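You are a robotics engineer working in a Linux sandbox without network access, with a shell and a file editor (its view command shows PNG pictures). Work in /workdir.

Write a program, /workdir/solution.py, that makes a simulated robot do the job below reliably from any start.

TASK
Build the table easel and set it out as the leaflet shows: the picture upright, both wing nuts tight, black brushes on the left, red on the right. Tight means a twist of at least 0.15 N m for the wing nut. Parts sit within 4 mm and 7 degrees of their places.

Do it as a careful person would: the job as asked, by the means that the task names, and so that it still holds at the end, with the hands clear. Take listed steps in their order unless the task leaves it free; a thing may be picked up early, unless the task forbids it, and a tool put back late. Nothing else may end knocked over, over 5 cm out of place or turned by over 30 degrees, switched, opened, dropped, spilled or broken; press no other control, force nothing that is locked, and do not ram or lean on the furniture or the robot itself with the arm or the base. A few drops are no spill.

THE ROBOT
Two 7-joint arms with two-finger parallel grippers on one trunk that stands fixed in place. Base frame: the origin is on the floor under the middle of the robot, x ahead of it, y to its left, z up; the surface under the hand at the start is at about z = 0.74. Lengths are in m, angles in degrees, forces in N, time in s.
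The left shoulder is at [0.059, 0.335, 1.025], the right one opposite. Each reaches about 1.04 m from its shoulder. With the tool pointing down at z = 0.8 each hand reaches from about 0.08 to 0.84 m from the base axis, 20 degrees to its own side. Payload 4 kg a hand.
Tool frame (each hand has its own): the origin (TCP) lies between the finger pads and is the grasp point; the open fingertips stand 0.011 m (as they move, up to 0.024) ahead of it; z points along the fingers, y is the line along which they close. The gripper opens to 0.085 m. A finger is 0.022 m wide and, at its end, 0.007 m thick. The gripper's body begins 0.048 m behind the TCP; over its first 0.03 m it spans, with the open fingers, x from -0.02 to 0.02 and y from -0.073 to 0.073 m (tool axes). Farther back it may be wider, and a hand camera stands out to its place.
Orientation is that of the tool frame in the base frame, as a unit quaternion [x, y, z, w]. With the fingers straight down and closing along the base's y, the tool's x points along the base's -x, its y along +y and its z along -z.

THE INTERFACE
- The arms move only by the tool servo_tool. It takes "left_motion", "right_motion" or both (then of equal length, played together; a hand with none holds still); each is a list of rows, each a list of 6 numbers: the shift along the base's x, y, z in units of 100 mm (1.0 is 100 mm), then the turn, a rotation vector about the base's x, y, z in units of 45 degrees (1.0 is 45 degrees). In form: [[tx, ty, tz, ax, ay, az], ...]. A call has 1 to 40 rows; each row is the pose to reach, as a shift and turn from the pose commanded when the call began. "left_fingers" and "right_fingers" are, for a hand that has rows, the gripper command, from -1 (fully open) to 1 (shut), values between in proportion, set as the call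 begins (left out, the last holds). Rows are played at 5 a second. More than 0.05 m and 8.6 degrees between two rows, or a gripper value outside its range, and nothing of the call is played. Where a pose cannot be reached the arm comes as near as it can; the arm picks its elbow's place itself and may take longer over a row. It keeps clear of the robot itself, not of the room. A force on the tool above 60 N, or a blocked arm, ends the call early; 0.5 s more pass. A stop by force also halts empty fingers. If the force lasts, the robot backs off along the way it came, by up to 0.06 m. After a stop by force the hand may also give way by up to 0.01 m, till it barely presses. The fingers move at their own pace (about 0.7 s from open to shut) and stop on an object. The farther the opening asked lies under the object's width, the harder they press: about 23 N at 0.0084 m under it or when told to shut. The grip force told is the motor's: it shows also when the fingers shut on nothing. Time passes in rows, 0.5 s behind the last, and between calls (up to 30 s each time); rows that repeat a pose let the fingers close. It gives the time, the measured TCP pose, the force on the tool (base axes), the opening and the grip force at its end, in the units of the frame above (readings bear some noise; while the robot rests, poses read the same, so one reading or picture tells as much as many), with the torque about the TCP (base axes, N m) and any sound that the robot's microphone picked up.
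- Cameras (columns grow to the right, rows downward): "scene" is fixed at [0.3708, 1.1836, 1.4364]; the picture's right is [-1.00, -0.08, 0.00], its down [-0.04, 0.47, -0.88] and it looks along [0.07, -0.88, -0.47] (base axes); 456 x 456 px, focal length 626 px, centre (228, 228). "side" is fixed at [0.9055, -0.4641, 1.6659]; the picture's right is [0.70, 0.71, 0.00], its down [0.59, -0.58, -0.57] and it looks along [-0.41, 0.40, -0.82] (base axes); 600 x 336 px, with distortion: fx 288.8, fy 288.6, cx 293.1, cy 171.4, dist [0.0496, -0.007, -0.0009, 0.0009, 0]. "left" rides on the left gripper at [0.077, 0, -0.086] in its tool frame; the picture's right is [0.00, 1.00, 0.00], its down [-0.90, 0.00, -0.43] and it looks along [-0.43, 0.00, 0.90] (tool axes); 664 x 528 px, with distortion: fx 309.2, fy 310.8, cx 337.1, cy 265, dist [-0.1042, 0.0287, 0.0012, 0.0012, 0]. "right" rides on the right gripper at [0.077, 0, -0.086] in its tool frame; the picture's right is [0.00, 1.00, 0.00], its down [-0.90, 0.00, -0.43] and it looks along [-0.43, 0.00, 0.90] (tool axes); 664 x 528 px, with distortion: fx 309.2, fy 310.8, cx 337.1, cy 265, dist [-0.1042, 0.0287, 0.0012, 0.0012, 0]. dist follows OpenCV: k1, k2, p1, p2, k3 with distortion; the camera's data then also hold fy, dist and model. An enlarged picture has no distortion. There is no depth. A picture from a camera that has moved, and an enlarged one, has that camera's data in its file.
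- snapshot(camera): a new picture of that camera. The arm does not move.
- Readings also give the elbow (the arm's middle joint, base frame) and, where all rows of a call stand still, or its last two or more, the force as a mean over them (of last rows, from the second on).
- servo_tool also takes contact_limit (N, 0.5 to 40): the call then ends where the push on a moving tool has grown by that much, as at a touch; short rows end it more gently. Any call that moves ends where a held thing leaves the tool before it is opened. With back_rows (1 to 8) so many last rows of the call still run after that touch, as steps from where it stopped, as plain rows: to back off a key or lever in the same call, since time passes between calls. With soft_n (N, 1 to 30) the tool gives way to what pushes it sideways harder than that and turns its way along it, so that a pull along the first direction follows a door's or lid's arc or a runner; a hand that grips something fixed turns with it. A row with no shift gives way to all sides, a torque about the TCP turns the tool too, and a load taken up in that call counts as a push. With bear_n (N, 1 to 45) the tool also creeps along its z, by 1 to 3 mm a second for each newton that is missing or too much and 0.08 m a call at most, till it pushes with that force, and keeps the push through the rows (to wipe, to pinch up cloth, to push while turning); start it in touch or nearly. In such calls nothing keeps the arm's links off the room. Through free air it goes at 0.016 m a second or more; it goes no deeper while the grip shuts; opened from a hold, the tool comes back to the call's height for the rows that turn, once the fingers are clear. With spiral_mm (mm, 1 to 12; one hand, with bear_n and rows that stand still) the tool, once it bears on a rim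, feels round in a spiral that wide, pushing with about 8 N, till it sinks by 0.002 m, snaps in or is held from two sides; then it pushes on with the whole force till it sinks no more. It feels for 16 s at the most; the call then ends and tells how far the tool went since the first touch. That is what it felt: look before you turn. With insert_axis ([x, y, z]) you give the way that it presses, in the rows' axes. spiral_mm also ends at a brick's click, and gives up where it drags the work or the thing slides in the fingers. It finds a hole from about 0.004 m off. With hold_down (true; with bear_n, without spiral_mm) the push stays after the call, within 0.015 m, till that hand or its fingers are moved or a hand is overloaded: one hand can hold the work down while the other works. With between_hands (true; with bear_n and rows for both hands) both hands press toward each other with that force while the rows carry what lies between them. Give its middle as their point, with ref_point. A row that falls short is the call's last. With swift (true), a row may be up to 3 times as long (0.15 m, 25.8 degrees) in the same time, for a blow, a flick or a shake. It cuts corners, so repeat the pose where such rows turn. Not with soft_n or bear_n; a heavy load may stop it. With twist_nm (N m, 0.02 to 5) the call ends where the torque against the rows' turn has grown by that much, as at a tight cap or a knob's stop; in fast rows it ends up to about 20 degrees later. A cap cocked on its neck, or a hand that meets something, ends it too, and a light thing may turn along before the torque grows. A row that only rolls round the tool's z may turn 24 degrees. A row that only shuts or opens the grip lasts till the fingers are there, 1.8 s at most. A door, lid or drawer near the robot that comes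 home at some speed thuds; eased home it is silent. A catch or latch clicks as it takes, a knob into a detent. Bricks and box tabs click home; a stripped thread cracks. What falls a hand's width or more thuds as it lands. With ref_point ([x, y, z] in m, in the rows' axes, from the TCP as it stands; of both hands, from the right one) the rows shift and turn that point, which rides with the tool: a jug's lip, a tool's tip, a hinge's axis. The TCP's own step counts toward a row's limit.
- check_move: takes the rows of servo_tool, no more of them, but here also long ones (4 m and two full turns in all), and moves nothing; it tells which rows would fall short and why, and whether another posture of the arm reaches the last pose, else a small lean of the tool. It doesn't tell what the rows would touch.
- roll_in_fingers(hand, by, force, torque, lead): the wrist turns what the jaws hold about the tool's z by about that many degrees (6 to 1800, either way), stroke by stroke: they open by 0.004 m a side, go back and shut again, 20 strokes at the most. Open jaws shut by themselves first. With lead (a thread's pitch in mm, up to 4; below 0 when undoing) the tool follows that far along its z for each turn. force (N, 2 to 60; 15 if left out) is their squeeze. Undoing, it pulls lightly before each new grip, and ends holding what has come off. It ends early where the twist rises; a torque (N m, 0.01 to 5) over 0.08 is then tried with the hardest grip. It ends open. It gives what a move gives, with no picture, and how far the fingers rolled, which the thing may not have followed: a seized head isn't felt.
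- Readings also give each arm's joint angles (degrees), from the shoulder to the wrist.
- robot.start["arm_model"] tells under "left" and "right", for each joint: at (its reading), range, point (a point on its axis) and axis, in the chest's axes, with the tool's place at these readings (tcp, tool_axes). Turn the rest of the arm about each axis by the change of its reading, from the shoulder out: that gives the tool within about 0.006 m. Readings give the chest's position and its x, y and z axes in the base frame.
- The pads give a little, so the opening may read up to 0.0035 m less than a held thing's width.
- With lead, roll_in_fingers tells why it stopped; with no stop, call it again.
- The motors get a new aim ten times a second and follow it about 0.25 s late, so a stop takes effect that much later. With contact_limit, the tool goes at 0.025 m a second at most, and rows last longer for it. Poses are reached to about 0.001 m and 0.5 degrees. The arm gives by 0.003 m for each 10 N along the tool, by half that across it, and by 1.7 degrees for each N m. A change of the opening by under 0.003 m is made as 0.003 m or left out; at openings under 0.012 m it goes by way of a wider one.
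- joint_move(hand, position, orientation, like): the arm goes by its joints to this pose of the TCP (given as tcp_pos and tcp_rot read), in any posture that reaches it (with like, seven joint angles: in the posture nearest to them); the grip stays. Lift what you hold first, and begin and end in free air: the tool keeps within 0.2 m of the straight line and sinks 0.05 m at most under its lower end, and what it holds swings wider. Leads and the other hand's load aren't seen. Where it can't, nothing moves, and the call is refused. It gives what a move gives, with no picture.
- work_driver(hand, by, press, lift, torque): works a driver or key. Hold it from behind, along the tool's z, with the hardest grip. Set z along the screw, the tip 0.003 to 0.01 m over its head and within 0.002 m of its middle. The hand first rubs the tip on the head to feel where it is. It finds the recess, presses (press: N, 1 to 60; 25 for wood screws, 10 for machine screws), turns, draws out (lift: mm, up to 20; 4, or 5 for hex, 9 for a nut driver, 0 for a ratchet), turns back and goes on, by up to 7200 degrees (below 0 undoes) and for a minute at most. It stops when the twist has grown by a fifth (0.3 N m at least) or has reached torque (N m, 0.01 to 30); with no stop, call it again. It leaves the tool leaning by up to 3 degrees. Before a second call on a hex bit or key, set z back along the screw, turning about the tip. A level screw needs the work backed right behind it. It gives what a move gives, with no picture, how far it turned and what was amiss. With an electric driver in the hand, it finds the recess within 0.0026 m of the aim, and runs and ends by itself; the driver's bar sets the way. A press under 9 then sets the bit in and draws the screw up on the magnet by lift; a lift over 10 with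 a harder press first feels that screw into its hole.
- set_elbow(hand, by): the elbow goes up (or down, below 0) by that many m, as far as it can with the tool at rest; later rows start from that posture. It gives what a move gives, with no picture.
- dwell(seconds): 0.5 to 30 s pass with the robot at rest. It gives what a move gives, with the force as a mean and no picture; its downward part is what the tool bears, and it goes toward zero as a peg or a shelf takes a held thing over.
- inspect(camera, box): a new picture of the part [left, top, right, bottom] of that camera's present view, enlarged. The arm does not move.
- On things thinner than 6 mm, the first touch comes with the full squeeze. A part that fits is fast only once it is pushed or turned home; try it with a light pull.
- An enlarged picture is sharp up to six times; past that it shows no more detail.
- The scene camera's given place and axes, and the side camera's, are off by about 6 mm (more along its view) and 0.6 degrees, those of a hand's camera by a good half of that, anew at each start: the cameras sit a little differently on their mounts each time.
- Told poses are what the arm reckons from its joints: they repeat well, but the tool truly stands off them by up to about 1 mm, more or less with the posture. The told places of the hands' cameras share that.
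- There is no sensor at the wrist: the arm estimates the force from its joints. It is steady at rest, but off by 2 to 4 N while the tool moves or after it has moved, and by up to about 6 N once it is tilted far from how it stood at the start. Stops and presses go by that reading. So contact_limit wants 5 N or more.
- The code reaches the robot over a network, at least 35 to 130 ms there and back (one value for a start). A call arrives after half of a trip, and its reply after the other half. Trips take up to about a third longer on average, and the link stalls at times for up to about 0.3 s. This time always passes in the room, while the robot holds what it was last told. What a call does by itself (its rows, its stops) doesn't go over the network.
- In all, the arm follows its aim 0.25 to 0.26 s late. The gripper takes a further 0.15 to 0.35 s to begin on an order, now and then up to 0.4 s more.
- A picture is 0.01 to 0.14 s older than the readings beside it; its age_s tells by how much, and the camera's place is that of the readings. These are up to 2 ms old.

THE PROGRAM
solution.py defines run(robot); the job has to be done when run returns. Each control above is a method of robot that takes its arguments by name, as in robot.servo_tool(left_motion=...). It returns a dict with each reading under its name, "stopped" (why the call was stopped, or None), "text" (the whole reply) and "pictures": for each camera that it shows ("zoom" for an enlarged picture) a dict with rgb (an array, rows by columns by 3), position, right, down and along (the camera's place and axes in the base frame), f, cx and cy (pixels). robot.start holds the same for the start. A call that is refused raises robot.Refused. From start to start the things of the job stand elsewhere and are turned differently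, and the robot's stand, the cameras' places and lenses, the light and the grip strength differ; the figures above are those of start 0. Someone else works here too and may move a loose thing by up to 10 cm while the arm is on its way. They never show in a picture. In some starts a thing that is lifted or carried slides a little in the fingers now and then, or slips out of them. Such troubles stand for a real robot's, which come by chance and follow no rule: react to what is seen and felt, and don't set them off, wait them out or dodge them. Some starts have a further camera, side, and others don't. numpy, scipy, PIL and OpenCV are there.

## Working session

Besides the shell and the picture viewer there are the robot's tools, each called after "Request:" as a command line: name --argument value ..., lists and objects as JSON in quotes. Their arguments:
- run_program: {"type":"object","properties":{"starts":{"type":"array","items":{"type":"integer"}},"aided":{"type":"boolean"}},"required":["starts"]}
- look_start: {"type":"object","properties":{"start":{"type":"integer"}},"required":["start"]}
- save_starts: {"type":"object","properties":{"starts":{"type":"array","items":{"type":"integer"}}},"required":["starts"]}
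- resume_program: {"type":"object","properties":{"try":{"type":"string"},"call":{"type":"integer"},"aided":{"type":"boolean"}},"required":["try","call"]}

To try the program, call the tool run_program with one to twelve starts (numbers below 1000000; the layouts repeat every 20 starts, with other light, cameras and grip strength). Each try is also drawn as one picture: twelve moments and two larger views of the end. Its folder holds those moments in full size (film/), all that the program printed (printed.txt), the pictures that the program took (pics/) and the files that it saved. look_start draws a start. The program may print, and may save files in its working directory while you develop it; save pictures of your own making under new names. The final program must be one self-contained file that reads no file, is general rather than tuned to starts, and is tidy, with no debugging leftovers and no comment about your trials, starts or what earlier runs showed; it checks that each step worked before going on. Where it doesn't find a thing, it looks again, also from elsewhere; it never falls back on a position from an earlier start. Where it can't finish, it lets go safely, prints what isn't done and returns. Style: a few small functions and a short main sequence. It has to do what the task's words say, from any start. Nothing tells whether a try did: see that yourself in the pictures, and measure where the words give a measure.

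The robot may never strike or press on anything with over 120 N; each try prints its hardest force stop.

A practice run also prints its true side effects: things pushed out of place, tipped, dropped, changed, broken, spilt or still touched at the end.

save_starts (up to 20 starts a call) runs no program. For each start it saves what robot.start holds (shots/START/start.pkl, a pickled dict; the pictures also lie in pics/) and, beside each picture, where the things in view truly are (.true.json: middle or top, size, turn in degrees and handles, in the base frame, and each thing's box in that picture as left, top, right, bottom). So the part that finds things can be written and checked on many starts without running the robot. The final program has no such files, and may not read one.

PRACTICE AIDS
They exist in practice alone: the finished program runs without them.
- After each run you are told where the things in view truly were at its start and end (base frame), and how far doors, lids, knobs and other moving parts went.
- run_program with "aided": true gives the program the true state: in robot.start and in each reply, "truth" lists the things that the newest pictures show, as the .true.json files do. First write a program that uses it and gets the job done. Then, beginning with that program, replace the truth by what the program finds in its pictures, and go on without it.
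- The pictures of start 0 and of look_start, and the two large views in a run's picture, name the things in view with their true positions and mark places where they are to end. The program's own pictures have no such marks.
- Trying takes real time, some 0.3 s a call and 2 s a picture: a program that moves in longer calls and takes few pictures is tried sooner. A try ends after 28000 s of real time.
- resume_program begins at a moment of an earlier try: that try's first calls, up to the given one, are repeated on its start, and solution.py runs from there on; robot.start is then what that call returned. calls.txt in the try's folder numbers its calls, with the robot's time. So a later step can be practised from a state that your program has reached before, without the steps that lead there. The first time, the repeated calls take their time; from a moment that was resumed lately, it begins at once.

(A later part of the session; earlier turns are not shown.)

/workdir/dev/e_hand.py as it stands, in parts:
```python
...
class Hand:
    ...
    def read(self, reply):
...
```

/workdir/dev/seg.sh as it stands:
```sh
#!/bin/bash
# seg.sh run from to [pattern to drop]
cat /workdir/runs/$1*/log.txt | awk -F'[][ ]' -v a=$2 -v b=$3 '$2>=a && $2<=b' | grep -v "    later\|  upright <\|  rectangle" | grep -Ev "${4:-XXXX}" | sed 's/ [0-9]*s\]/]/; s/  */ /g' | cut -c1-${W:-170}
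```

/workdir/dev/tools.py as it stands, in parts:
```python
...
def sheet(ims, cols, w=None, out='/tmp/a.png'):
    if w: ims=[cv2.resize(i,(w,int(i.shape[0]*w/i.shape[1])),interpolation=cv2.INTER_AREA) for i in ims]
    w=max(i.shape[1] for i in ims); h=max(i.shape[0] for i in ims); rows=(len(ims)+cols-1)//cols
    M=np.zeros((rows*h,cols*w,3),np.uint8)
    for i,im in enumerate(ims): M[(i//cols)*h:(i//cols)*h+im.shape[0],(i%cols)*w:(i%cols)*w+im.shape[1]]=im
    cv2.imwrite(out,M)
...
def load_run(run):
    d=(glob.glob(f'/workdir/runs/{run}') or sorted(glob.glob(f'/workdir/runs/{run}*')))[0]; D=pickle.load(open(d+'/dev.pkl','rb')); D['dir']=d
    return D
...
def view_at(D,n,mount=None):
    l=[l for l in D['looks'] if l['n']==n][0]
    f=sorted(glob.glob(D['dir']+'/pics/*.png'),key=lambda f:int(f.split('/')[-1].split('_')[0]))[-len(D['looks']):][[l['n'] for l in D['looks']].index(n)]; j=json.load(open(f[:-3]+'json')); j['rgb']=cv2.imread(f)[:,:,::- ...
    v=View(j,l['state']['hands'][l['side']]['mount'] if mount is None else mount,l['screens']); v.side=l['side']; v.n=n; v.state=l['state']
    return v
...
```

```bash
cd /workdir && grep -h -B3 "gripped.* 32 " runs/029_start*/log.txt runs/02[5-8]*/log.txt | grep -E "floor|gripped" | cut -c1-100; python3 dev/show.py 029_start28 3 400 all 577 587 592 || python3 - <<'E'
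exec(open('/workdir/dev/tools.py').read())
D=load_run('029_start28'); print([l['n'] for l in D['looks'] if 560<l['n']<620])
E
```

```text
[413 648s] gripped 31.9 32 [-1.3 -1.1  1.5]
[600 917s] floor [ 0.2  -0.05 -1.72] [-1.3  1.2  1.9]
[602 919s] gripped 31.2 32 [ 1.5 -0.6  2.3]
[580 916s] floor [ 0.16  1.26 -0.84] [ 1.2 -2.   1.1]
[582 919s] gripped 13.3 32 [ 0.6 -3.3  5.3]
[638 1042s] floor [-0.79 -0.34 -0.05] [ 0.  -3.6  1.4]
[640 1045s] gripped 13.6 32 [ 2.3 -1.3  3.5]
[661 1109s] floor [ 0.06  1.02 -1.51] [ 1.3 -2.3  1.3]
[663 1111s] gripped 32 32 [ 1.7 -1.5  3. ]
[681 1150s] floor [ 0.15  0.44 -0.65] [ 1.6 -2.  -1.1]
[683 1153s] gripped 13.3 32 [ 3.6 -2.5  2.1]
[683 1075s] floor [ 0.1   0.22 -1.67] [-0.7  1.7  2. ]
[685 1078s] gripped 31.6 32 [0.1 0.8 2.9]
[699 1108s] floor [-0.76  0.3  -0.78] [-1.1  3.9  0.7]
[701 1110s] gripped 13.7 32 [-0.8  4.8  7.7]
[747 1247s] floor [ 0.55 -0.35 -0.91] [1.7 4.4 2.7]
[749 1249s] gripped 15.6 32 [4.2 4.5 8.7]
[765 1287s] floor [ 0.81 -0.3  -1.4 ] [-0.4  2.9  1.7]
[767 1290s] gripped 31.9 32 [-0.8  0.6  2.4]
[785 1325s] floor [ 0.23 -0.35 -0.54] [-0.3  1.6  0.8]
[787 1328s] gripped 13.7 32 [-2.2  1.   4.9]
[836 1430s] floor [-0.1   0.13 -1.23] [1.3 2.6 0.1]
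[838 1432s] gripped 31.2 32 [-0.1  2.1  3.4]
[1045 1825s] gripped 31.9 32 [-0.6  2.1  2.3]
[470 808s] floor [ 0.86  0.25 -1.89] [-1.   0.1  2.4]
[472 811s] gripped 31.1 32 [-1.1 -1.   3.6]
[687 1265s] floor [ 0.21 -0.55 -1.39] [0.3 0.6 2.8]
[689 1267s] gripped 31.1 32 [0.2 0.9 5. ]
[511 805s] floor [-0.16 -0.84 -1.46] [1.4 0.6 3.9]
[513 808s] gripped 31.6 32 [ 1.1 -0.4  5. ]
[676 1093s] floor [ 0.63 -0.09 -2.06] [1.1 0.7 2.9]
[678 1095s] gripped 31.6 32 [1.4 1.6 3.6]
[436 763s] floor [-0.13  0.07 -1.43] [ 0.3 -0.1  2.2]
[438 766s] gripped 31.3 32 [-1.6 -0.2  3.6]
[458 808s] gripped 32 32 [2.9 1.  0. ]
[471 826s] gripped 32 32 [1.2 0.5 1.3]
[484 844s] gripped 32 32 [1.4 0.8 0.9]
```

```bash
cd /workdir && python3 - <<'E'
exec(open('/workdir/dev/tools.py').read())
for r,a,b in (('28',560,700),('29',690,800)):
    D=load_run('029_start'+r); print([l['n'] for l in D['looks'] if a<l['n']<b])
E
dev/seg.sh 029_start28 583 700 "TOUCH|head pan|group base|held|checkpoint" | sed 's/ \[0\..*//' | cut -c1-140
```

```text
[563, 566, 568, 577, 587, 590, 592, 595, 596, 598, 600, 603, 609, 618, 623, 625, 635, 645, 648, 655, 658, 665, 667, 678, 688, 691, 693, 696, 697, 699]
[696, 706, 709, 711, 714, 719, 721, 733, 736, 739, 741, 744, 754, 757, 759, 762, 769, 771, 782, 792, 795]
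[583] TROUBLE nut the nut is not where it was
[587] group nut 1 inf <0.0 0.0 0.0|0.0 0.0 0.0> 0
[592] recognise nut <256.2 -103.3 740.0|0.0 0.0 0.0> <277.4 -96.8 741.3|-7.6 -16.0 -11.7> 0.4 0.195
[609] recognise nut <272.0 -218.0 740.0|0.0 0.0 0.0> <277.4 -209.7 747.4|89.5 32.3 -75.8> 0.829 0.313
[609] plan nut inf 0
[609] plan nut 14.9 26 right <-21.2 9.0 11.9|65.7 53.6 18.2> <342.6 -184.5 753.0|48.0 76.9 -20.4>
[618] group nut 1 inf <0.0 0.3 -0.5|-0.4 -0.4 -0.4> 0.828
[621] gripped 9.2 25.2 [ 1.6 -1.6 1.7]
[627] feed 1.21 None [-2.83 0.38 2.12] <-1.1 0.6 1.0|-0.3 0.2 0.0>
[629] plan nut inf 0
[629] plan nut 5.29 26 right <-18.1 6.2 17.8|146.2 -24.5 84.4> <348.9 -190.8 746.0|0.0 0.0 135.0>
[635] group nut 1 inf <4.5 0.2 -0.1|0.2 -0.4 26.2> 0.913
[638] floor [-0.79 -0.34 -0.05] [ 0. -3.6 1.4]
[640] gripped 13.6 32 [ 2.3 -1.3 3.5]
[641] TROUBLE nut the nut is not where it was
[645] group nut 1 inf <-1.3 0.6 0.5|-0.2 0.0 -9.5> 0.464
[655] recognise nut <353.1 -190.3 740.0|0.0 0.0 0.0> <342.0 -182.1 757.2|55.6 114.9 -29.4> 0.895 0.167
[655] plan nut inf 0
[655] plan nut 11.3 42 right <-21.1 -0.1 4.2|-0.4 85.1 0.1> <342.6 -184.5 753.0|21.1 91.5 -49.8>
[658] group nut 1 inf <-0.2 0.6 0.2|0.2 0.1 -0.2> 0.917
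[661] floor [ 0.06 1.02 -1.51] [ 1.3 -2.3 1.3]
[663] gripped 32 32 [ 1.7 -1.5 3. ]
[669] feed -0.228 None [ 1.62 -1.01 0.49] <0.3 -0.3 -0.2|0.1 -0.1 -0.1>
[671] plan nut inf 0
[671] plan nut 5.18 26 right <-18.1 -6.2 17.8|-146.2 -24.5 -84.4> <348.9 -190.8 746.0|0.0 0.0 90.0>
[678] group nut 1 inf <0.9 0.5 0.1|0.3 -0.1 1.0> 0.863
[681] floor [ 0.15 0.44 -0.65] [ 1.6 -2. -1.1]
[683] gripped 13.3 32 [ 3.6 -2.5 2.1]
[684] TROUBLE nut the nut is not where it was
[688] group nut 1 inf <-0.8 3.4 0.1|-0.0 -0.0 1.2> 0.0192
[693] recognise nut <349.4 -190.0 740.0|0.0 0.0 0.0> <331.7 -177.5 749.0|-2.5 9.5 -15.0> 0.515 0.252
```

```bash
cd /workdir && python3 - <<'E'
exec(open('/workdir/dev/tools.py').read())
ims=[]
for r,ns in (('28',(577,587,590,635,645,678)),('29',(696,706,744,754,782,792))):
    D=load_run('029_start'+r)
    for n in ns:
        v=view_at(D,n); im=np.ascontiguousarray(v.rgb[:,:,::-1]); im=cv2.resize(im,(380,302),interpolation=cv2.INTER_AREA); cv2.putText(im,r+':'+str(n),(4,14),0,.5,(0,255,255),1); ims.append(im)
sheet(ims,4)
E
```

```text
(no output)
```

View /tmp/a.png

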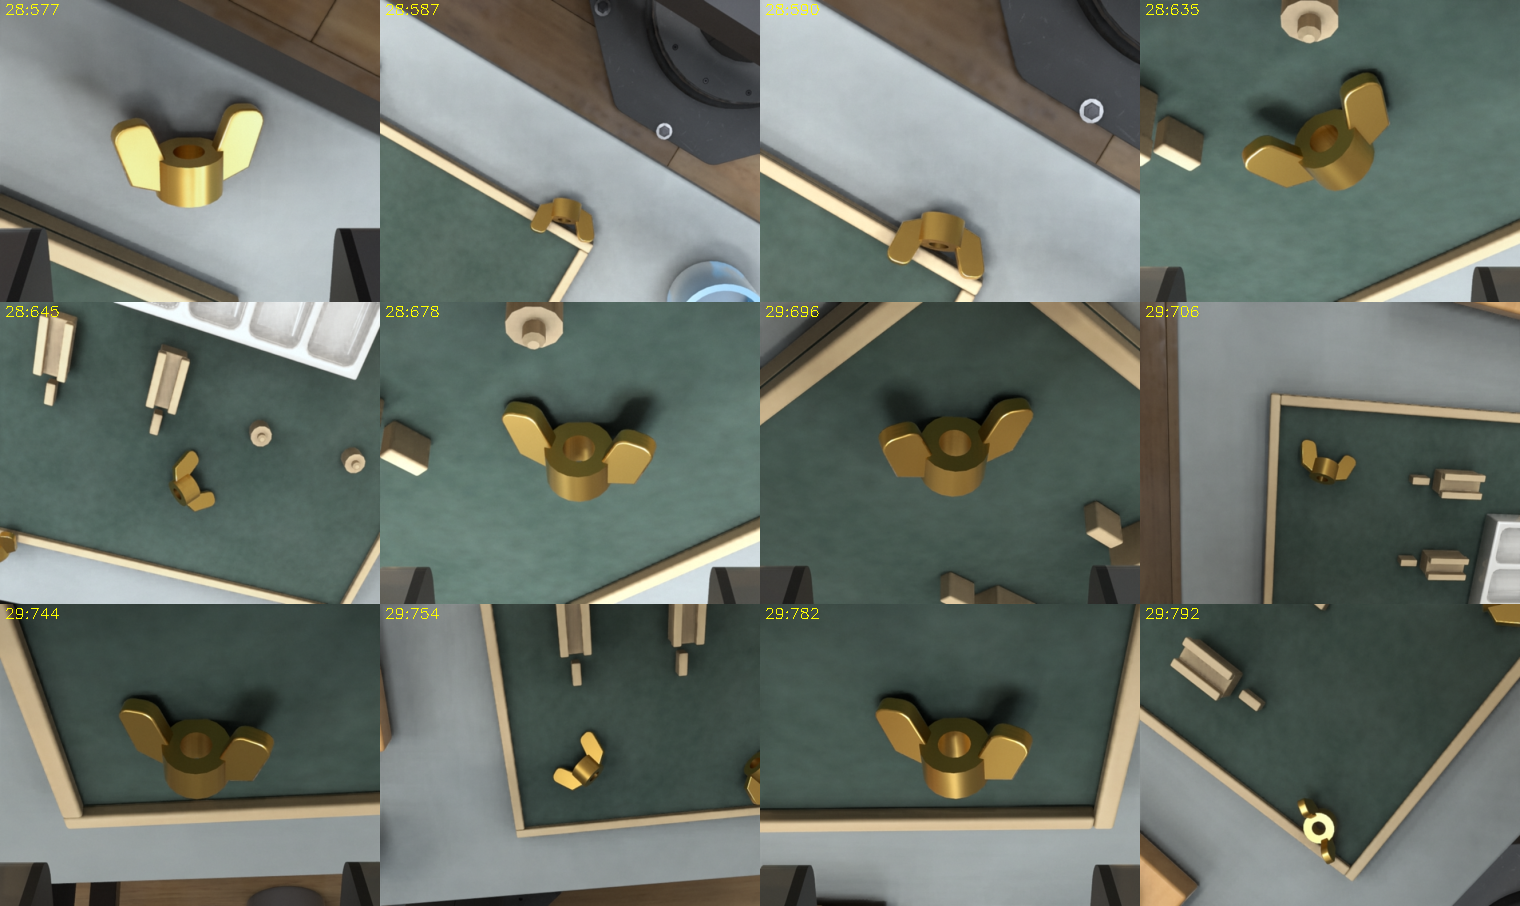

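```bash
cd /workdir && P="TOUCH|group base|group upright|held|twist|seated|checkpoint trouble|plan nut inf|off "; W=120 dev/seg.sh 029_start30 452 460 "$P"; W=120 dev/seg.sh 029_start30 500 520 "$P"; echo ...; W=120 dev/seg.sh 029_start30 600 650 "$P" | sed 's/ \[0\..*//'; echo ...;  W=120 dev/seg.sh 029_start30 700 800 "$P" | head -50
```

```text
[452] === checkpoint set down nut
[452] plan nut 6.22 28 right <-17.8 -6.1 12.6|-17.4 103.9 13.3> <440.8 -278.9 746.1|0.0 0.0 45.0>
[455] group nut 1 inf <-2.7 0.2 -0.1|-0.1 -0.3 20.2> 0.884
[457] TROUBLE nut the fingers met something on the way to the nut
[458] plan nut 9.77 26 right <-15.9 -5.4 15.0|-117.1 -19.3 -117.2> <470.8 6.1 757.3|0.0 0.0 -45.0>
[502] feed 6.87 stop [-0.95 -0.82 0.76] <0.3 0.2 6.9|0.2 -0.0 0.2>
[503] feed 6.81 stop [-0.8 -0.18 0.7 ] <0.7 -0.2 6.8|-0.1 -0.4 -0.5>
[504] tip -2.19
[506] feed 6.02 None [-0.51 -0.89 2.33] <0.1 -0.5 6.0|-0.2 0.1 0.3>
[510] fork 2.38 left 12
[515] nut <-0.1 -0.6 2.2|-0.0 0.1 -1.7> 0.854
[520] * servo_tool stopped in row 6 (left hand): the torque grew by the amount asked; the commanded pose is now the meas
[520] stroke met 46 17.1
...
[600] nut <-0.2 -0.1 0.0|0.0 0.0 -2.4> 0.912
[604] stroke None 207 16.8
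[606] nut <-0.3 0.0 0.0|-0.0 -0.0 -0.3> 0.857
[610] stroke None 209 16.8
[612] nut <0.4 0.4 0.0|0.0 -0.0 -0.6> 0.901
[616] stroke None 208 16.8
[618] nut <0.0 0.3 0.0|-0.0 0.0 -1.6> 0.879
[622] stroke None 207 16.1
[624] nut <-0.8 -0.6 -0.0|0.0 -0.0 0.6> 0.934
[628] stroke None 210 17.1
[630] nut <0.2 0.9 0.0|0.0 -0.0 4.5> 0.359
[630] TROUBLE nut the nut is not where it was
...
[706] group nut 1 inf <0.6 1.1 0.2|-0.0 0.1 -0.0> 0.833
[709] gripped 14.3 14 [1.1 1.1 2.6]
[715] === checkpoint hover nut
[718] stud <-1.9 -0.2 -0.0|0.0 0.0 0.0> 0.761
[724] feed 12.9 stop [0.47 1.02 3.47] <0.3 -0.4 12.9|0.1 -0.2 0.1>
[725] tip 3.89
[727] feed 7.8 None [-0.12 3.11 5.6 ] <0.4 0.2 7.8|-0.0 0.0 0.2>
[730] feed 7.92 None [0.68 1.13 5.87] <0.7 0.2 7.9|-0.1 -0.1 0.1>
[733] feed 7.83 None [-0.12 2.12 7.13] <-0.2 0.3 7.8|-0.0 0.0 0.2>
[737] stud <-0.0 -0.0 -0.0|0.0 0.0 0.0> 0.75
[743] feed 12.2 stop [0.14 0.42 4.12] <-0.6 0.2 12.2|-0.2 0.1 0.2>
[744] tip 3.21
[746] feed 9.36 None [0.15 1.03 8.41] <0.6 -0.3 9.4|0.2 -0.3 -0.4>
[749] feed 8.87 None [-1.03 1.4 7.14] <0.2 0.1 8.9|0.3 -0.3 -0.3>
[752] feed 9.8 stop [-0.47 1.9 3.99] <0.6 -0.4 9.8|0.4 -0.6 -0.5>
[753] feed 9.75 stop [-0.12 1.61 4.27] <0.3 0.1 9.7|0.3 -0.6 -0.0>
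[757] stud <0.2 0.5 -0.0|0.0 -0.0 0.0> 0.758
[763] feed 9.55 stop [-0.35 4.2 3.93] <-0.8 1.6 9.5|0.1 0.1 -0.3>
[764] feed 9.81 stop [0.09 5.01 4.13] <-1.2 1.1 9.8|0.4 -0.2 0.2>
[765] tip 0.811
[767] feed 11.3 stop [-0.36 4.5 3.42] <0.2 0.8 11.3|0.4 -0.2 0.0>
[770] feed 6.91 None [-0.83 -0.91 6.97] <-0.1 -1.4 6.9|-0.1 -0.4 -0.1>
[771] * servo_tool stopped in row 15 (right hand): the torque grew by the amount asked; the commanded pose is now the me
[773] TROUBLE nut the nut did not catch its thread
[775] plan nut 1.03 2 right <-0.0 -6.0 27.8|-105.1 -105.1 -36.6> <0.0 0.0 0.0|0.0 0.0 0.0>
[779] === checkpoint hover nut
[782] stud <2.1 -2.1 -0.0|0.0 0.0 0.0> 0.597
[786] SLID
[795] TROUBLE nut the nut could not be lined up
[796] * servo_tool right hand out of reach, approached as far as the arm can: row 2 (row 2: joint 4 at its end (1 is at 
[797] plan nut 6.53 26 right <-0.0 -3.7 26.1|-109.7 -109.7 -30.5> <410.8 141.1 740.0|0.0 0.0 0.0>
```

```bash
cd /workdir && python3 - <<'E'
exec(open('/workdir/dev/tools.py').read())
D=load_run('029_start30'); print([l['n'] for l in D['looks'] if 620<l['n']<800])
E
dev/seg.sh 029_start30 631 660 "TOUCH|held|checkpoint trouble" | sed 's/ \[0\..*//' | cut -c1-130;  python3 dev/show.py 029_start30 4 380 all 624 630 633 718 737 757 782 786
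```

```text
[624, 630, 634, 643, 651, 654, 655, 657, 659, 663, 665, 668, 673, 675, 677, 684, 691, 693, 706, 711, 713, 714, 716, 718, 720, 722, 735, 737, 739, 741, 755, 757, 759, 761, 775, 777, 778, 780, 782, 784, 786, 788, 790, 792, 794, 797, 799]
[634] group base 12 inf <0.2 2.5 0.1|0.4 -0.2 -0.9> 0.369
[634] group base 12 inf <7.5 -1.1 0.5|-0.4 0.0 -1.7> 0.689
[634] group upright 11 inf <0.1 -0.1 0.1|-0.0 -0.0 0.0> 0.652
[634] seated nut <0.4 1.4 0.2|0.5 0.1 1.4> 0.6
[651] recognise nut <632.2 90.7 740.0|0.0 0.0 0.0> <634.6 73.7 747.0|-85.6 45.1 65.8> 0.692 0Traceback (most recent call last):
  File "/workdir/dev/show.py", line 6, in <module>
    v=view_at(D,n); later=[l for l in D['looks'] if l['n']>n]
  File "<string>", line 101, in view_at
IndexError: list index out of range
```

```bash
cd /workdir && python3 dev/show.py 029_start30 4 380 all 624 630 634 643 718 737 757 782
```

```text
(no output)
```

View /tmp/a.png

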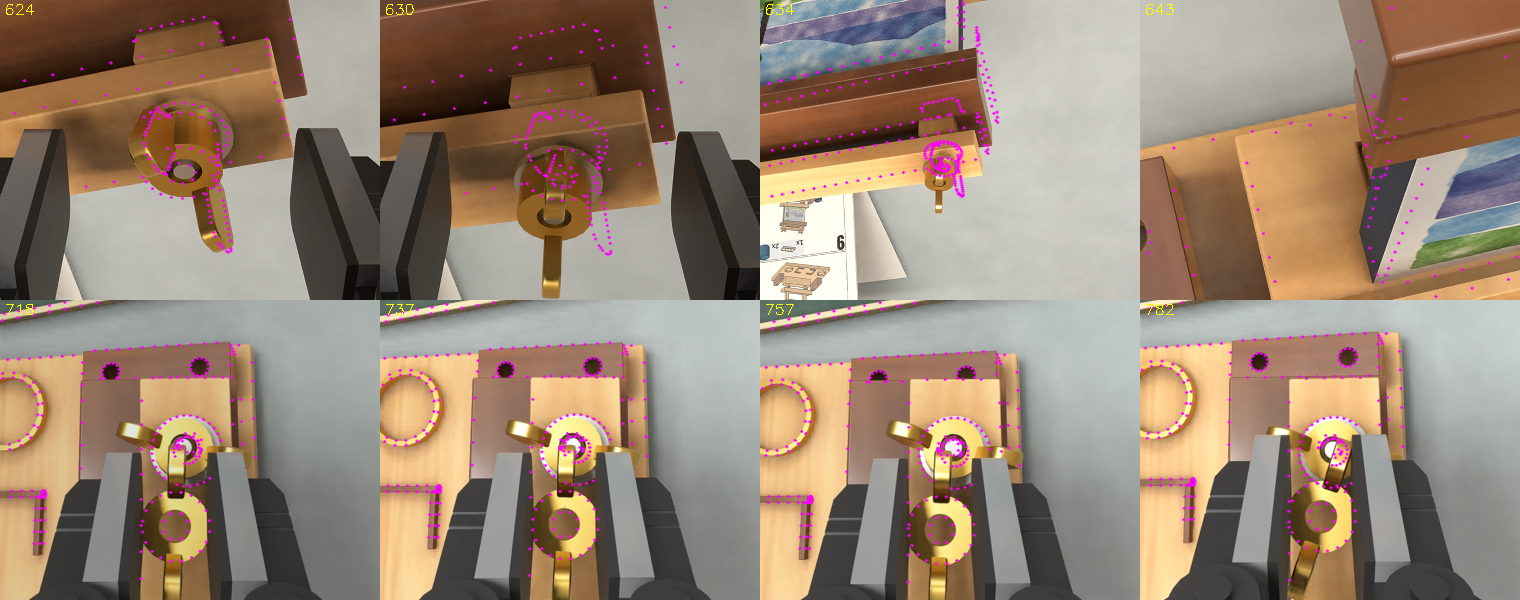

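```bash
cd /workdir && for s in 31 23 30; do grep -E "    twist|tighten" runs/029_start$s/log.txt | sed 's/\[[0-9]* [0-9]*s\] *//; s/twist //' | awk '/tighten/{print " | "$0; next}{printf "%s:%.2f/%.0f ", $1,$2,$3}'; done; grep -E "stroke|  nut <" runs/029_start30/log.txt | sed 's/\[[0-9]* [0-9]*s\] *//' | paste -sd' ' | sed 's/stroke/\nstroke/g' | cut -c1-110; grep -E "    twist" runs/029_start31/log.txt | tail -14 | cut -c1-90
```

```text
5:0.00/14 10:-0.07/14 15:-0.10/14 20:-0.18/14 25:-0.24/14 30:-0.19/14 35:-0.15/15 40:-0.11/15 45:-0.08/15 50:-0.13/15 55:-0.20/15  | tighten False 55 -0.197 14.4 14.9
5:0.15/14 10:-0.01/14 15:-0.06/13 20:0.16/13 25:0.28/14 30:0.29/14 35:0.27/14 40:0.42/14  | tighten True 39.4 0.425 14.4 13.7
5:-0.02/14 10:-0.04/14 15:-0.02/14 20:0.01/14 25:0.04/14 30:-0.02/15 35:0.02/15 40:0.03/15 45:-0.03/15 50:0.04/15 55:0.05/15  | tighten False 54.8 0.0539 14.4 14.9
5:0.09/14 10:-0.01/14 15:0.02/14 20:-0.09/14 25:0.34/14 30:0.87/15  | tighten True 28.3 0.874 14.4 14.9
5:-0.04/15 10:-0.11/14 15:0.10/14 20:0.06/14 25:0.01/14 30:-0.07/14 35:-0.02/14 40:-0.04/14 45:-0.01/14 50:0.13/14 55:0.04/14  | tighten False 55 0.0391 14.8 14.4
5:0.02/14 10:0.15/14 15:-0.01/14 20:-0.05/14 25:-0.23/14 30:-0.19/14 35:-0.08/15 40:-0.09/15 45:-0.10/15 50:-0.11/15 55:-0.03/15  | tighten False 54.5 -0.0251 14.4 14.8
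5:0.15/15 10:0.09/15 15:0.28/15 20:0.36/15 25:0.44/15  | tighten True 24.7 0.436 14.8 14.8
5:-0.03/10 10:0.08/10 15:0.00/10 20:-0.00/10 25:-0.04/10 30:-0.14/10 35:-0.13/10 40:-0.02/10 45:-0.03/5 50:0.09/5 55:-0.00/5  | tighten False 54.7 -0.00156 14.7 4.6
5:0.04/14 10:-0.05/14 15:-0.03/14 20:0.08/14 25:0.07/14 30:0.02/14 35:0.05/14 40:0.13/14 45:0.08/14 50:0.04/14 55:0.01/14  | tighten False 55.1 0.00752 14.3 14.3
nut <-0.1 -0.6 2.2|-0.0 0.1 -1.7> 0.854 
stroke met 46 17.1 nut <-0.2 0.2 0.0|0.0 0.0 -8.4> 0.891 
stroke None 233 17.1 nut <-0.1 -0.4 0.0|0.0 -0.0 0.8> 0.879 
stroke None 210 17.1 nut <-0.1 -0.3 0.0|-0.0 0.0 3.1> 0.89 
stroke None 212 17.5 nut <0.1 -0.9 -0.0|0.0 -0.0 2.4> 0.857 
stroke None 211 17.5 nut <0.1 -1.4 0.0|-0.0 0.0 5.1> 0.859 
stroke met 77.4 16.4 nut <0.4 -0.5 0.0|-0.0 0.0 -2.1> 0.875 
stroke None 109 17.1 nut <0.1 -0.9 -0.0|-0.0 0.0 -0.5> 0.879 
stroke None 209 17.5 nut <0.5 -0.1 0.0|-0.0 -0.0 -0.7> 0.857 
stroke None 208 16.4 nut <-0.2 -0.1 0.0|0.0 0.0 -2.4> 0.912 
stroke None 207 16.8 nut <-0.3 0.0 0.0|-0.0 -0.0 -0.3> 0.857 
stroke None 209 16.8 nut <0.4 0.4 0.0|0.0 -0.0 -0.6> 0.901 
stroke None 208 16.8 nut <0.0 0.3 0.0|-0.0 0.0 -1.6> 0.879 
stroke None 207 16.1 nut <-0.8 -0.6 -0.0|0.0 -0.0 0.6> 0.934 
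stroke None 210 17.1 nut <0.2 0.9 0.0|0.0 -0.0 4.5> 0.359
[752 1220s]     twist 20 0.014 14.4 [ 1.9 -0.3  1.9]
[753 1220s]     twist 25 0.0386 14.4 [ 1.5 -0.5  1.4]
[754 1221s]     twist 30 -0.0175 14.9 [ 1.5 -1.1  1.6]
[755 1222s]     twist 35 0.0161 14.9 [ 1.  -0.2  1. ]
[756 1223s]     twist 40 0.0286 14.9 [ 0.5 -0.2  1.5]
[757 1223s]     twist 45 -0.0312 14.9 [ 1.2 -0.1  1.6]
[758 1224s]     twist 50 0.0401 14.9 [ 1.6 -1.3  2.4]
[759 1225s]     twist 55 0.0539 14.9 [ 1.8 -0.4  1.6]
[818 1340s]     twist 5 0.0869 14.4 [ 1.3 -2.4  1.9]
[819 1341s]     twist 10 -0.0122 14.4 [ 1.9 -1.4  1.3]
[820 1342s]     twist 15 0.0181 14.4 [ 0.5 -0.7  1.4]
[821 1342s]     twist 20 -0.0885 13.9 [ 1.1 -1.6  2.3]
[822 1343s]     twist 25 0.344 13.9 [ 0.  -0.7  1.3]
[823 1344s]     twist 30 0.874 14.9 [ 0.5 -0.7  1.6]
```

```bash
cd /workdir && P="TOUCH|checkpoint trouble|head pan|off "; W=130 dev/seg.sh 029_start24 116 182 "$P|group base 1 0.08" | sed 's/ \[0\..*//' | head -48; echo; W=130 dev/seg.sh 029_start29 248 262 "$P"; echo;  W=130 dev/seg.sh 029_start20 228 242 "$P"; echo; W=130 dev/seg.sh 029_start31 422 436 "$P"
```

```text
[117] held upright <3.3 0.0 2.6|-0.0 -0.1 -0.1> 0.891
[117] SLID
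[119] feed 24 None [-2.89 0.8 -4.53] <-0.2 0.7 24.0|0.1 0.2 -0.0>
[120] feed 19.7 stop [-1.25 1. -1.97] <-0.8 0.2 19.7|0.2 0.1 -0.1>
[121] feed 19.5 stop [-3.09 1. -2.43] <0.6 0.1 19.5|-0.3 -0.2 -0.2>
[122] TROUBLE upright the upright stuck on its way
[124] held upright <-0.8 0.1 -1.8|0.3 -3.6 -0.3> 0.8
[124] plan upright 0.528 1 left <-0.2 7.3 147.6|97.8 97.6 -45.0> <0.0 0.0 0.0|0.0 0.0 0.0>
[124] plan upright 8.56 4 left <-0.2 7.3 147.6|97.8 97.6 -45.0> <248.9 -261.1 749.0|0.0 90.0 0.0>
[126] held upright <-0.5 -0.0 -1.4|0.1 -0.7 -0.1> 0.8
[128] feed -0.442 None [ 2.03 -4.53 -3.13] <0.2 -0.6 -0.1|-0.1 -0.0 -0.1>
[130] === checkpoint set down upright
[130] plan upright 1.87 8 left <-0.0 9.0 135.0|97.5 97.5 -45.5> <0.0 0.0 0.0|0.0 0.0 0.0>
[130] plan upright 5.89 5 right <-20.9 0.0 134.3|0.0 135.0 0.0> <0.0 0.0 0.0|0.0 0.0 0.0>
[133] group upright 1 inf <0.2 -1.8 1.1|0.2 0.1 1.1> 0.887
[136] gripped 18 18 [-3.2 1. -3.1]
[138] held upright <-1.0 0.2 -1.0|0.0 0.8 0.1> 0.98
[140] held upright <-0.2 0.2 -0.4|-0.0 0.4 0.2> 0.961
[141] group base 1 inf <-0.0 -1.1 0.6|0.0 0.3 -0.1> 0.567
[141] group base 1 inf <0.0 0.1 0.1|0.0 0.0 -0.0> 0.575
[142] === checkpoint hover upright
[143] held upright <-0.5 0.2 -0.9|-0.0 0.6 0.1> 0.961
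[143] group base 1 inf <0.1 1.7 -0.2|0.2 0.1 -0.0> 0.662
[143] group base 1 inf <0.0 0.1 0.1|0.0 0.0 0.0> 0.669
[145] held upright <-0.1 0.2 -0.7|0.0 0.5 0.2> 0.961
[147] held upright <-0.2 0.2 -0.8|0.0 0.6 0.2> 0.98
[149] feed 22.7 None [-2.11 0.99 -3.78] <-0.4 -0.2 22.7|0.0 0.2 0.1>
[150] feed 4.17 None [-1.72 1.09 -4.21] <-0.5 -0.2 4.2|0.0 0.2 0.1>
[151] feed 1.85 stop [-1.55 1.2 -1.94] <-0.3 -0.3 1.8|-0.1 0.1 0.2>
[152] feed 1.94 stop [-0.3 1.09 -2.61] <-0.6 -0.4 1.9|-0.1 0.1 -0.3>
[155] group base 2 inf <-1.1 0.4 0.8|-0.1 1.0 -0.2> 0.575
[155] group base 2 inf <-0.1 0.3 0.3|0.1 0.1 -0.1> 0.598
[155] seated upright <0.2 1.4 0.7|1.0 -0.1 0.3> 0.956
[155] === checkpoint done upright
[155] plan upright 5.49 1 right <-22.4 0.0 129.9|0.0 120.0 0.0> <0.0 0.0 0.0|0.0 0.0 0.0>
[159] group upright 1 inf <-1.0 1.1 -1.6|0.0 -0.1 -0.3> 0.198
[159] TROUBLE upright the upright is not where it was
[162] group upright 1 inf <1.7 0.9 0.2|-0.0 -0.0 -0.0> 0.151
[180] recognise upright <362.0 -250.0 740.0|0.0 0.0 84.0> <252.5 -234.0 746.9|71.7 63.6 63.3> 0.903 0.699
[180] plan upright inf 0
[180] plan upright inf 0
[180] TROUBLE upright no way to move the upright is within reach
[180] plan upright inf 0
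[180] plan upright inf 0
[180] TROUBLE upright no way to move the upright is within reach
[180] plan upright inf 0
[180] plan upright inf 0
[180] TROUBLE upright no way to move the upright is within reach

[248] feed 3.9 None [ 0.29 -1.71 -1.89] <-0.2 -0.2 3.9|0.0 0.2 -0.0>
[249] feed -1.39 stop [-0.78 -1.49 0.64] <-0.0 0.2 -1.4|-0.1 0.1 -0.1>
[252] group base 6 inf <-0.1 -1.2 0.8|-0.0 -0.3 0.0> 0.512
[252] group base 6 inf <0.2 -0.0 0.3|-0.1 -0.0 0.1> 0.527
[252] seated ledge <-0.4 -0.4 -1.2|1.0 1.1 0.1> 0.564
[255] group base 6 inf <0.5 -0.3 0.1|0.3 -0.6 -0.1> 0.599
[255] group base 6 inf <0.1 -0.0 -0.0|-0.0 -0.2 0.0> 0.597
[255] seated ledge <-0.5 -0.2 -3.1|2.7 0.9 0.4> 0.568
[255] TROUBLE ledge the ledge is not where it was
[258] group base 6 inf <-0.2 0.2 -0.1|0.3 -0.8 0.0> 0.591
[258] group base 6 inf <0.1 -0.0 0.0|-0.0 -0.0 -0.0> 0.587
[258] seated ledge <-0.3 0.4 -4.8|4.4 0.5 0.6> 0.899
[259] group base 6 inf <-0.4 -0.0 -0.7|0.2 -0.6 -0.0> 0.622
[259] group base 6 inf <0.1 0.0 -0.2|0.1 -0.1 0.0> 0.616
[259] seated ledge <0.6 0.9 -1.5|0.8 -0.1 -0.6> 0.469
[262] group base 6 inf <-0.1 0.4 0.4|0.3 -0.7 -0.3> 0.633
[262] group base 6 inf <0.0 -0.1 0.3|-0.0 -0.1 -0.0> 0.641
[262] seated ledge <-0.0 0.5 -4.5|4.0 0.7 0.3> 0.75
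[262] === checkpoint done ledge
[262] plan picture 1.23 3 left <0.0 4.4 111.3|119.3 -119.3 15.7> <-0.1 0.0 0.9|0.0 -9.0 0.0>

[234] group ledge 1 inf <-0.5 -0.3 0.0|-0.1 0.4 -0.1> 0.971
[237] gripped 48 48 [ 1.2 -2.3 -1.5]
[238] * servo_tool stopped in row 6 (left hand): the held thing left the tool; the commanded pose is now the measured one
[238] TROUBLE ledge the ledge is not where it was
[242] group ledge 1 inf <0.2 2.3 0.2|0.2 0.1 -0.2> 0.994
[242] plan ledge 3.82 1 left <-0.0 88.2 24.9|105.4 105.4 -36.3> <0.0 0.0 0.0|0.0 0.0 0.0>

[425] group washer 1 inf <-0.4 0.2 0.0|-0.0 -0.0 -0.0> 1
[428] gripped 0 18 [ 1.2 -2.7 9.2]
[429] TROUBLE washer the washer is not where it was
[433] group washer 1 inf <1.1 1.0 0.1|0.1 -0.0 0.0> 1
[433] plan washer 0.809 3 right <0.0 -2.1 24.0|-116.4 -116.4 -20.5> <0.0 0.0 0.0|0.0 0.0 -30.0>
[433] plan washer 0.751 2 right <-1.0 -1.8 24.0|-145.6 -84.0 -25.7> <0.0 0.0 0.0|0.0 0.0 0.0>
[436] group washer 1 inf <-0.3 -0.7 0.1|-0.0 -0.0 -0.0> 1
```

```bash
cd /workdir && grep -l "left the tool" runs/0*/log.txt runs/0*/printed.txt 2>/dev/null | while read f; do echo "== $f"; grep -B3 "left the tool" $f | grep -v "group\|head pan" | cut -c1-130; done 2>/dev/null | head -60; grep -c "gripped" runs/029*/log.txt | paste -sd' '; grep -B2 SLID runs/029*/log.txt | grep held | cut -c10-100 | head -30
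```

```text
== runs/017_start0/log.txt
[248 369s] lying head rail <0.1 -0.2 0.1|-0.0 -0.0 0.0> 1
[251 374s] gripped 24 24 [-0.8 -0.9  0.8]
[252 375s] lifted 24 [-1.8 -1.7 -0.5] [ 0.26 -0.39  0.15]
[253 378s]   * servo_tool heard: thud / stopped in row 13 (left hand): the held thing left the tool; the commanded pose is now the
[253 378s] short <638.6 62.7 1019.6|112.2 127.9 -33.8> <601.3 74.4 1043.0|113.0 127.5 -32.9> [  10.    45.1  -10.8   44.5  -14.9  
[253 378s] EXC 796, in travel < 1312, in fit < 1407, in body < 1395, in dev_run <run_path>.Trouble: stopped in row 13 (left hand):
== runs/021_start5/log.txt
[253 370s] plan brush 1.98 right <-8.1 4.7 108.4|35.9 134.1 -13.8> <0.0 0.0 0.0|0.0 0.0 30.0>
[257 377s] lying brush <-6.3 -7.6 0.0|-0.3 0.2 3.0> 0.447
[260 381s] gripped 10.9 10.4 [ 0.4 -3.4 -0.7]
[261 382s]   * servo_tool stopped in row 3 (right hand): the held thing left the tool; the commanded pose is now the measured one
== runs/021_start9/log.txt
[293 428s] lying brush <-0.9 -2.5 0.0|0.1 0.1 0.0> 0.947
[296 433s] gripped 11.2 10.4 [ 0.  -2.9 -1.8]
[297 435s] lifted 11.2 [ 0.9 -1.7 -1.8] [ 0.09 -0.06  0.08]
[298 437s]   * servo_tool stopped in row 8 (right hand): the held thing left the tool; the commanded pose is now the measured one
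[298 437s] short <608.1 -115.1 913.0|5.5 130.0 -2.9> <607.0 -113.6 912.4|5.5 129.8 -3.2> [ 25.2  34.2 -17.2 115.2 105.1  41.7  46.
[298 437s] TROUBLE brush stopped in row 8 (right hand): the held thing left the tool; the commanded pose is now the measured one
== runs/023_start5/log.txt
[199 322s] plan ledge 2.12 1 left <-0.0 88.2 24.9|105.4 105.4 -36.3> <0.0 0.0 0.0|0.0 0.0 0.0>
[206 339s] gripped 47.9 48 [-1.1 -1.2  2. ]
[207 340s]   * servo_tool stopped in row 6 (left hand): the held thing left the tool; the commanded pose is now the measured one
== runs/027_start5/log.txt
[641 1104s] step cmd 51.9 felt 50.8 T -0.381 13.3 22.4 [-1.8 -1.3  2.7]
[642 1105s] step cmd 55.9 felt 55.1 T -0.425 14.3 22.5 [ 0.2 -1.1  4.2]
[643 1106s] step cmd 59.9 felt 59.1 T -0.454 15.3 23.6 [ 0.6 -1.9  4. ]
[644 1107s]   * servo_tool stopped in row 2 (left hand): the held thing left the tool; the commanded pose is now the measured one
== runs/028_start5/log.txt
[592 1047s] stroke None 1.81e+03 4.1
[596 1058s] stroke None 1.99e+03 8.2
[600 1069s] stroke None 2.17e+03 12.2
[604 1077s]   * servo_tool stopped in row 4 (left hand): the held thing left the tool; the commanded pose is now the measured one
== runs/029_start20/log.txt
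[224 335s] plan ledge 2.95 1 left <-0.0 88.2 24.9|105.4 105.4 -36.3> <0.0 0.0 0.0|0.0 0.0 0.0>
[237 362s] gripped 48 48 [ 1.2 -2.3 -1.5]
[238 364s]   * servo_tool stopped in row 6 (left hand): the held thing left the tool; the commanded pose is now the measured one
--
[488 786s] plan nut 7.14 4 left <0.0 3.3 29.1|116.4 -116.4 20.5> <0.0 0.0 0.0|0.0 0.0 100.0>
[495 801s]   * servo_tool stopped in row 1 (left hand): the held thing left the tool; the commanded pose is now the measured one
== runs/029_start29/log.txt
[968 1677s]     twist 55 0.151 5.6 [ 0.2 -2.8  3.9]
[969 1678s]     twist 60 -0.0143 0 [ 0.3 -3.2  4.2]
[969 1678s] tighten False 60.1 -0.0143 4.3 0
[974 1686s]   * servo_tool stopped in row 6 (left hand): the held thing left the tool; the commanded pose is now the measured one
== runs/017_start0/printed.txt
[253 378s] EXC 796, in travel < 1312, in fit < 1407, in body < 1395, in dev_run <run_path>.Trouble: stopped in row 13 (left hand):
runs/029_start20/log.txt:20 runs/029_start21/log.txt:4 runs/029_start22/log.txt:10 runs/029_start23/log.txt:14 runs/029_start24/log.txt:2 runs/029_start25/log.txt:4 runs/029_start26/log.txt:4 runs/029_start27/log.txt:6 runs/029_start28/log.txt:20 runs/029_start29/log.txt:24 runs/029_start30/log.txt:18 runs/029_start31/log.txt:17
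start20/log.txt-[66 128s] held upright <23.8 -0.1 24.5|0.1 2.2 -0.1> 0.912
start20/log.txt-[71 135s] held upright <5.2 -0.2 1.1|-0.1 -3.7 0.0> 0.986
start21/log.txt-[217 353s] held peg <0.3 -0.0 2.2|0.0 -7.0 0.0> 0.94
start22/log.txt-[370 604s] held clamp bar <-0.7 0.0 -0.1|-0.2 -0.5 0.3> 0.903
start22/log.txt-[372 609s] held clamp bar <0.7 0.2 2.5|-0.3 9.2 0.5> 0.906
start23/log.txt-[339 513s] held picture <1.9 -0.6 -3.5|-0.1 2.8 -0.4> 0.829
start23/log.txt-[368 559s] held picture <0.4 0.6 4.7|0.1 -2.0 0.2> 0.867
start23/log.txt-[414 611s] held picture <0.8 -0.2 -1.3|0.0 4.0 -0.5> 0.82
start24/log.txt-[94 169s] held upright <5.0 0.1 2.9|-0.1 2.1 0.1> 0.943
start24/log.txt-[115 199s] held upright <3.8 0.0 2.6|0.0 1.1 0.0> 0.927
start24/log.txt-[117 200s] held upright <3.3 0.0 2.6|-0.0 -0.1 -0.1> 0.891
start27/log.txt-[254 411s] held peg <-0.1 0.0 -0.2|-0.1 -13.8 -0.5> 0.75
start27/log.txt-[265 428s] held peg <-1.3 -0.4 6.1|0.1 -13.8 -0.7> 0.941
start28/log.txt-[486 762s] held head rail <3.9 -0.0 6.2|0.0 -0.7 -0.1> 1
start28/log.txt-[1023 1842s] held nut <-14.1 1.4 2.1|-0.5 39.4 0.3> 0.605
start29/log.txt-[186 316s] held peg <0.1 -0.2 5.6|0.0 -11.7 -0.0> 0.809
start29/log.txt-[541 826s] held head rail <-3.3 -0.0 4.3|-0.0 -0.3 0.0> 0.815
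start29/log.txt-[823 1403s] held nut <1.3 -0.9 -6.7|0.2 28.4 -0.3> 0.476
start30/log.txt-[186 321s] held peg <-0.9 -0.0 3.7|0.1 -4.9 0.2> 0.765
start30/log.txt-[673 1202s] held nut <-11.8 1.1 18.7|0.0 50.4 0.2> 0.708
start30/log.txt-[675 1204s] held nut <-0.9 0.4 4.3|-0.2 -9.2 -0.2> 0.734
start30/log.txt-[786 1426s] held nut <-0.6 0.0 -4.1|0.0 6.9 0.0> 0.8
start31/log.txt-[135 223s] held peg <0.4 -0.1 1.4|0.0 -4.6 0.0> 0.877
start31/log.txt-[304 477s] held ledge <-0.0 0.1 0.3|0.4 -6.0 0.1> 0.972
```

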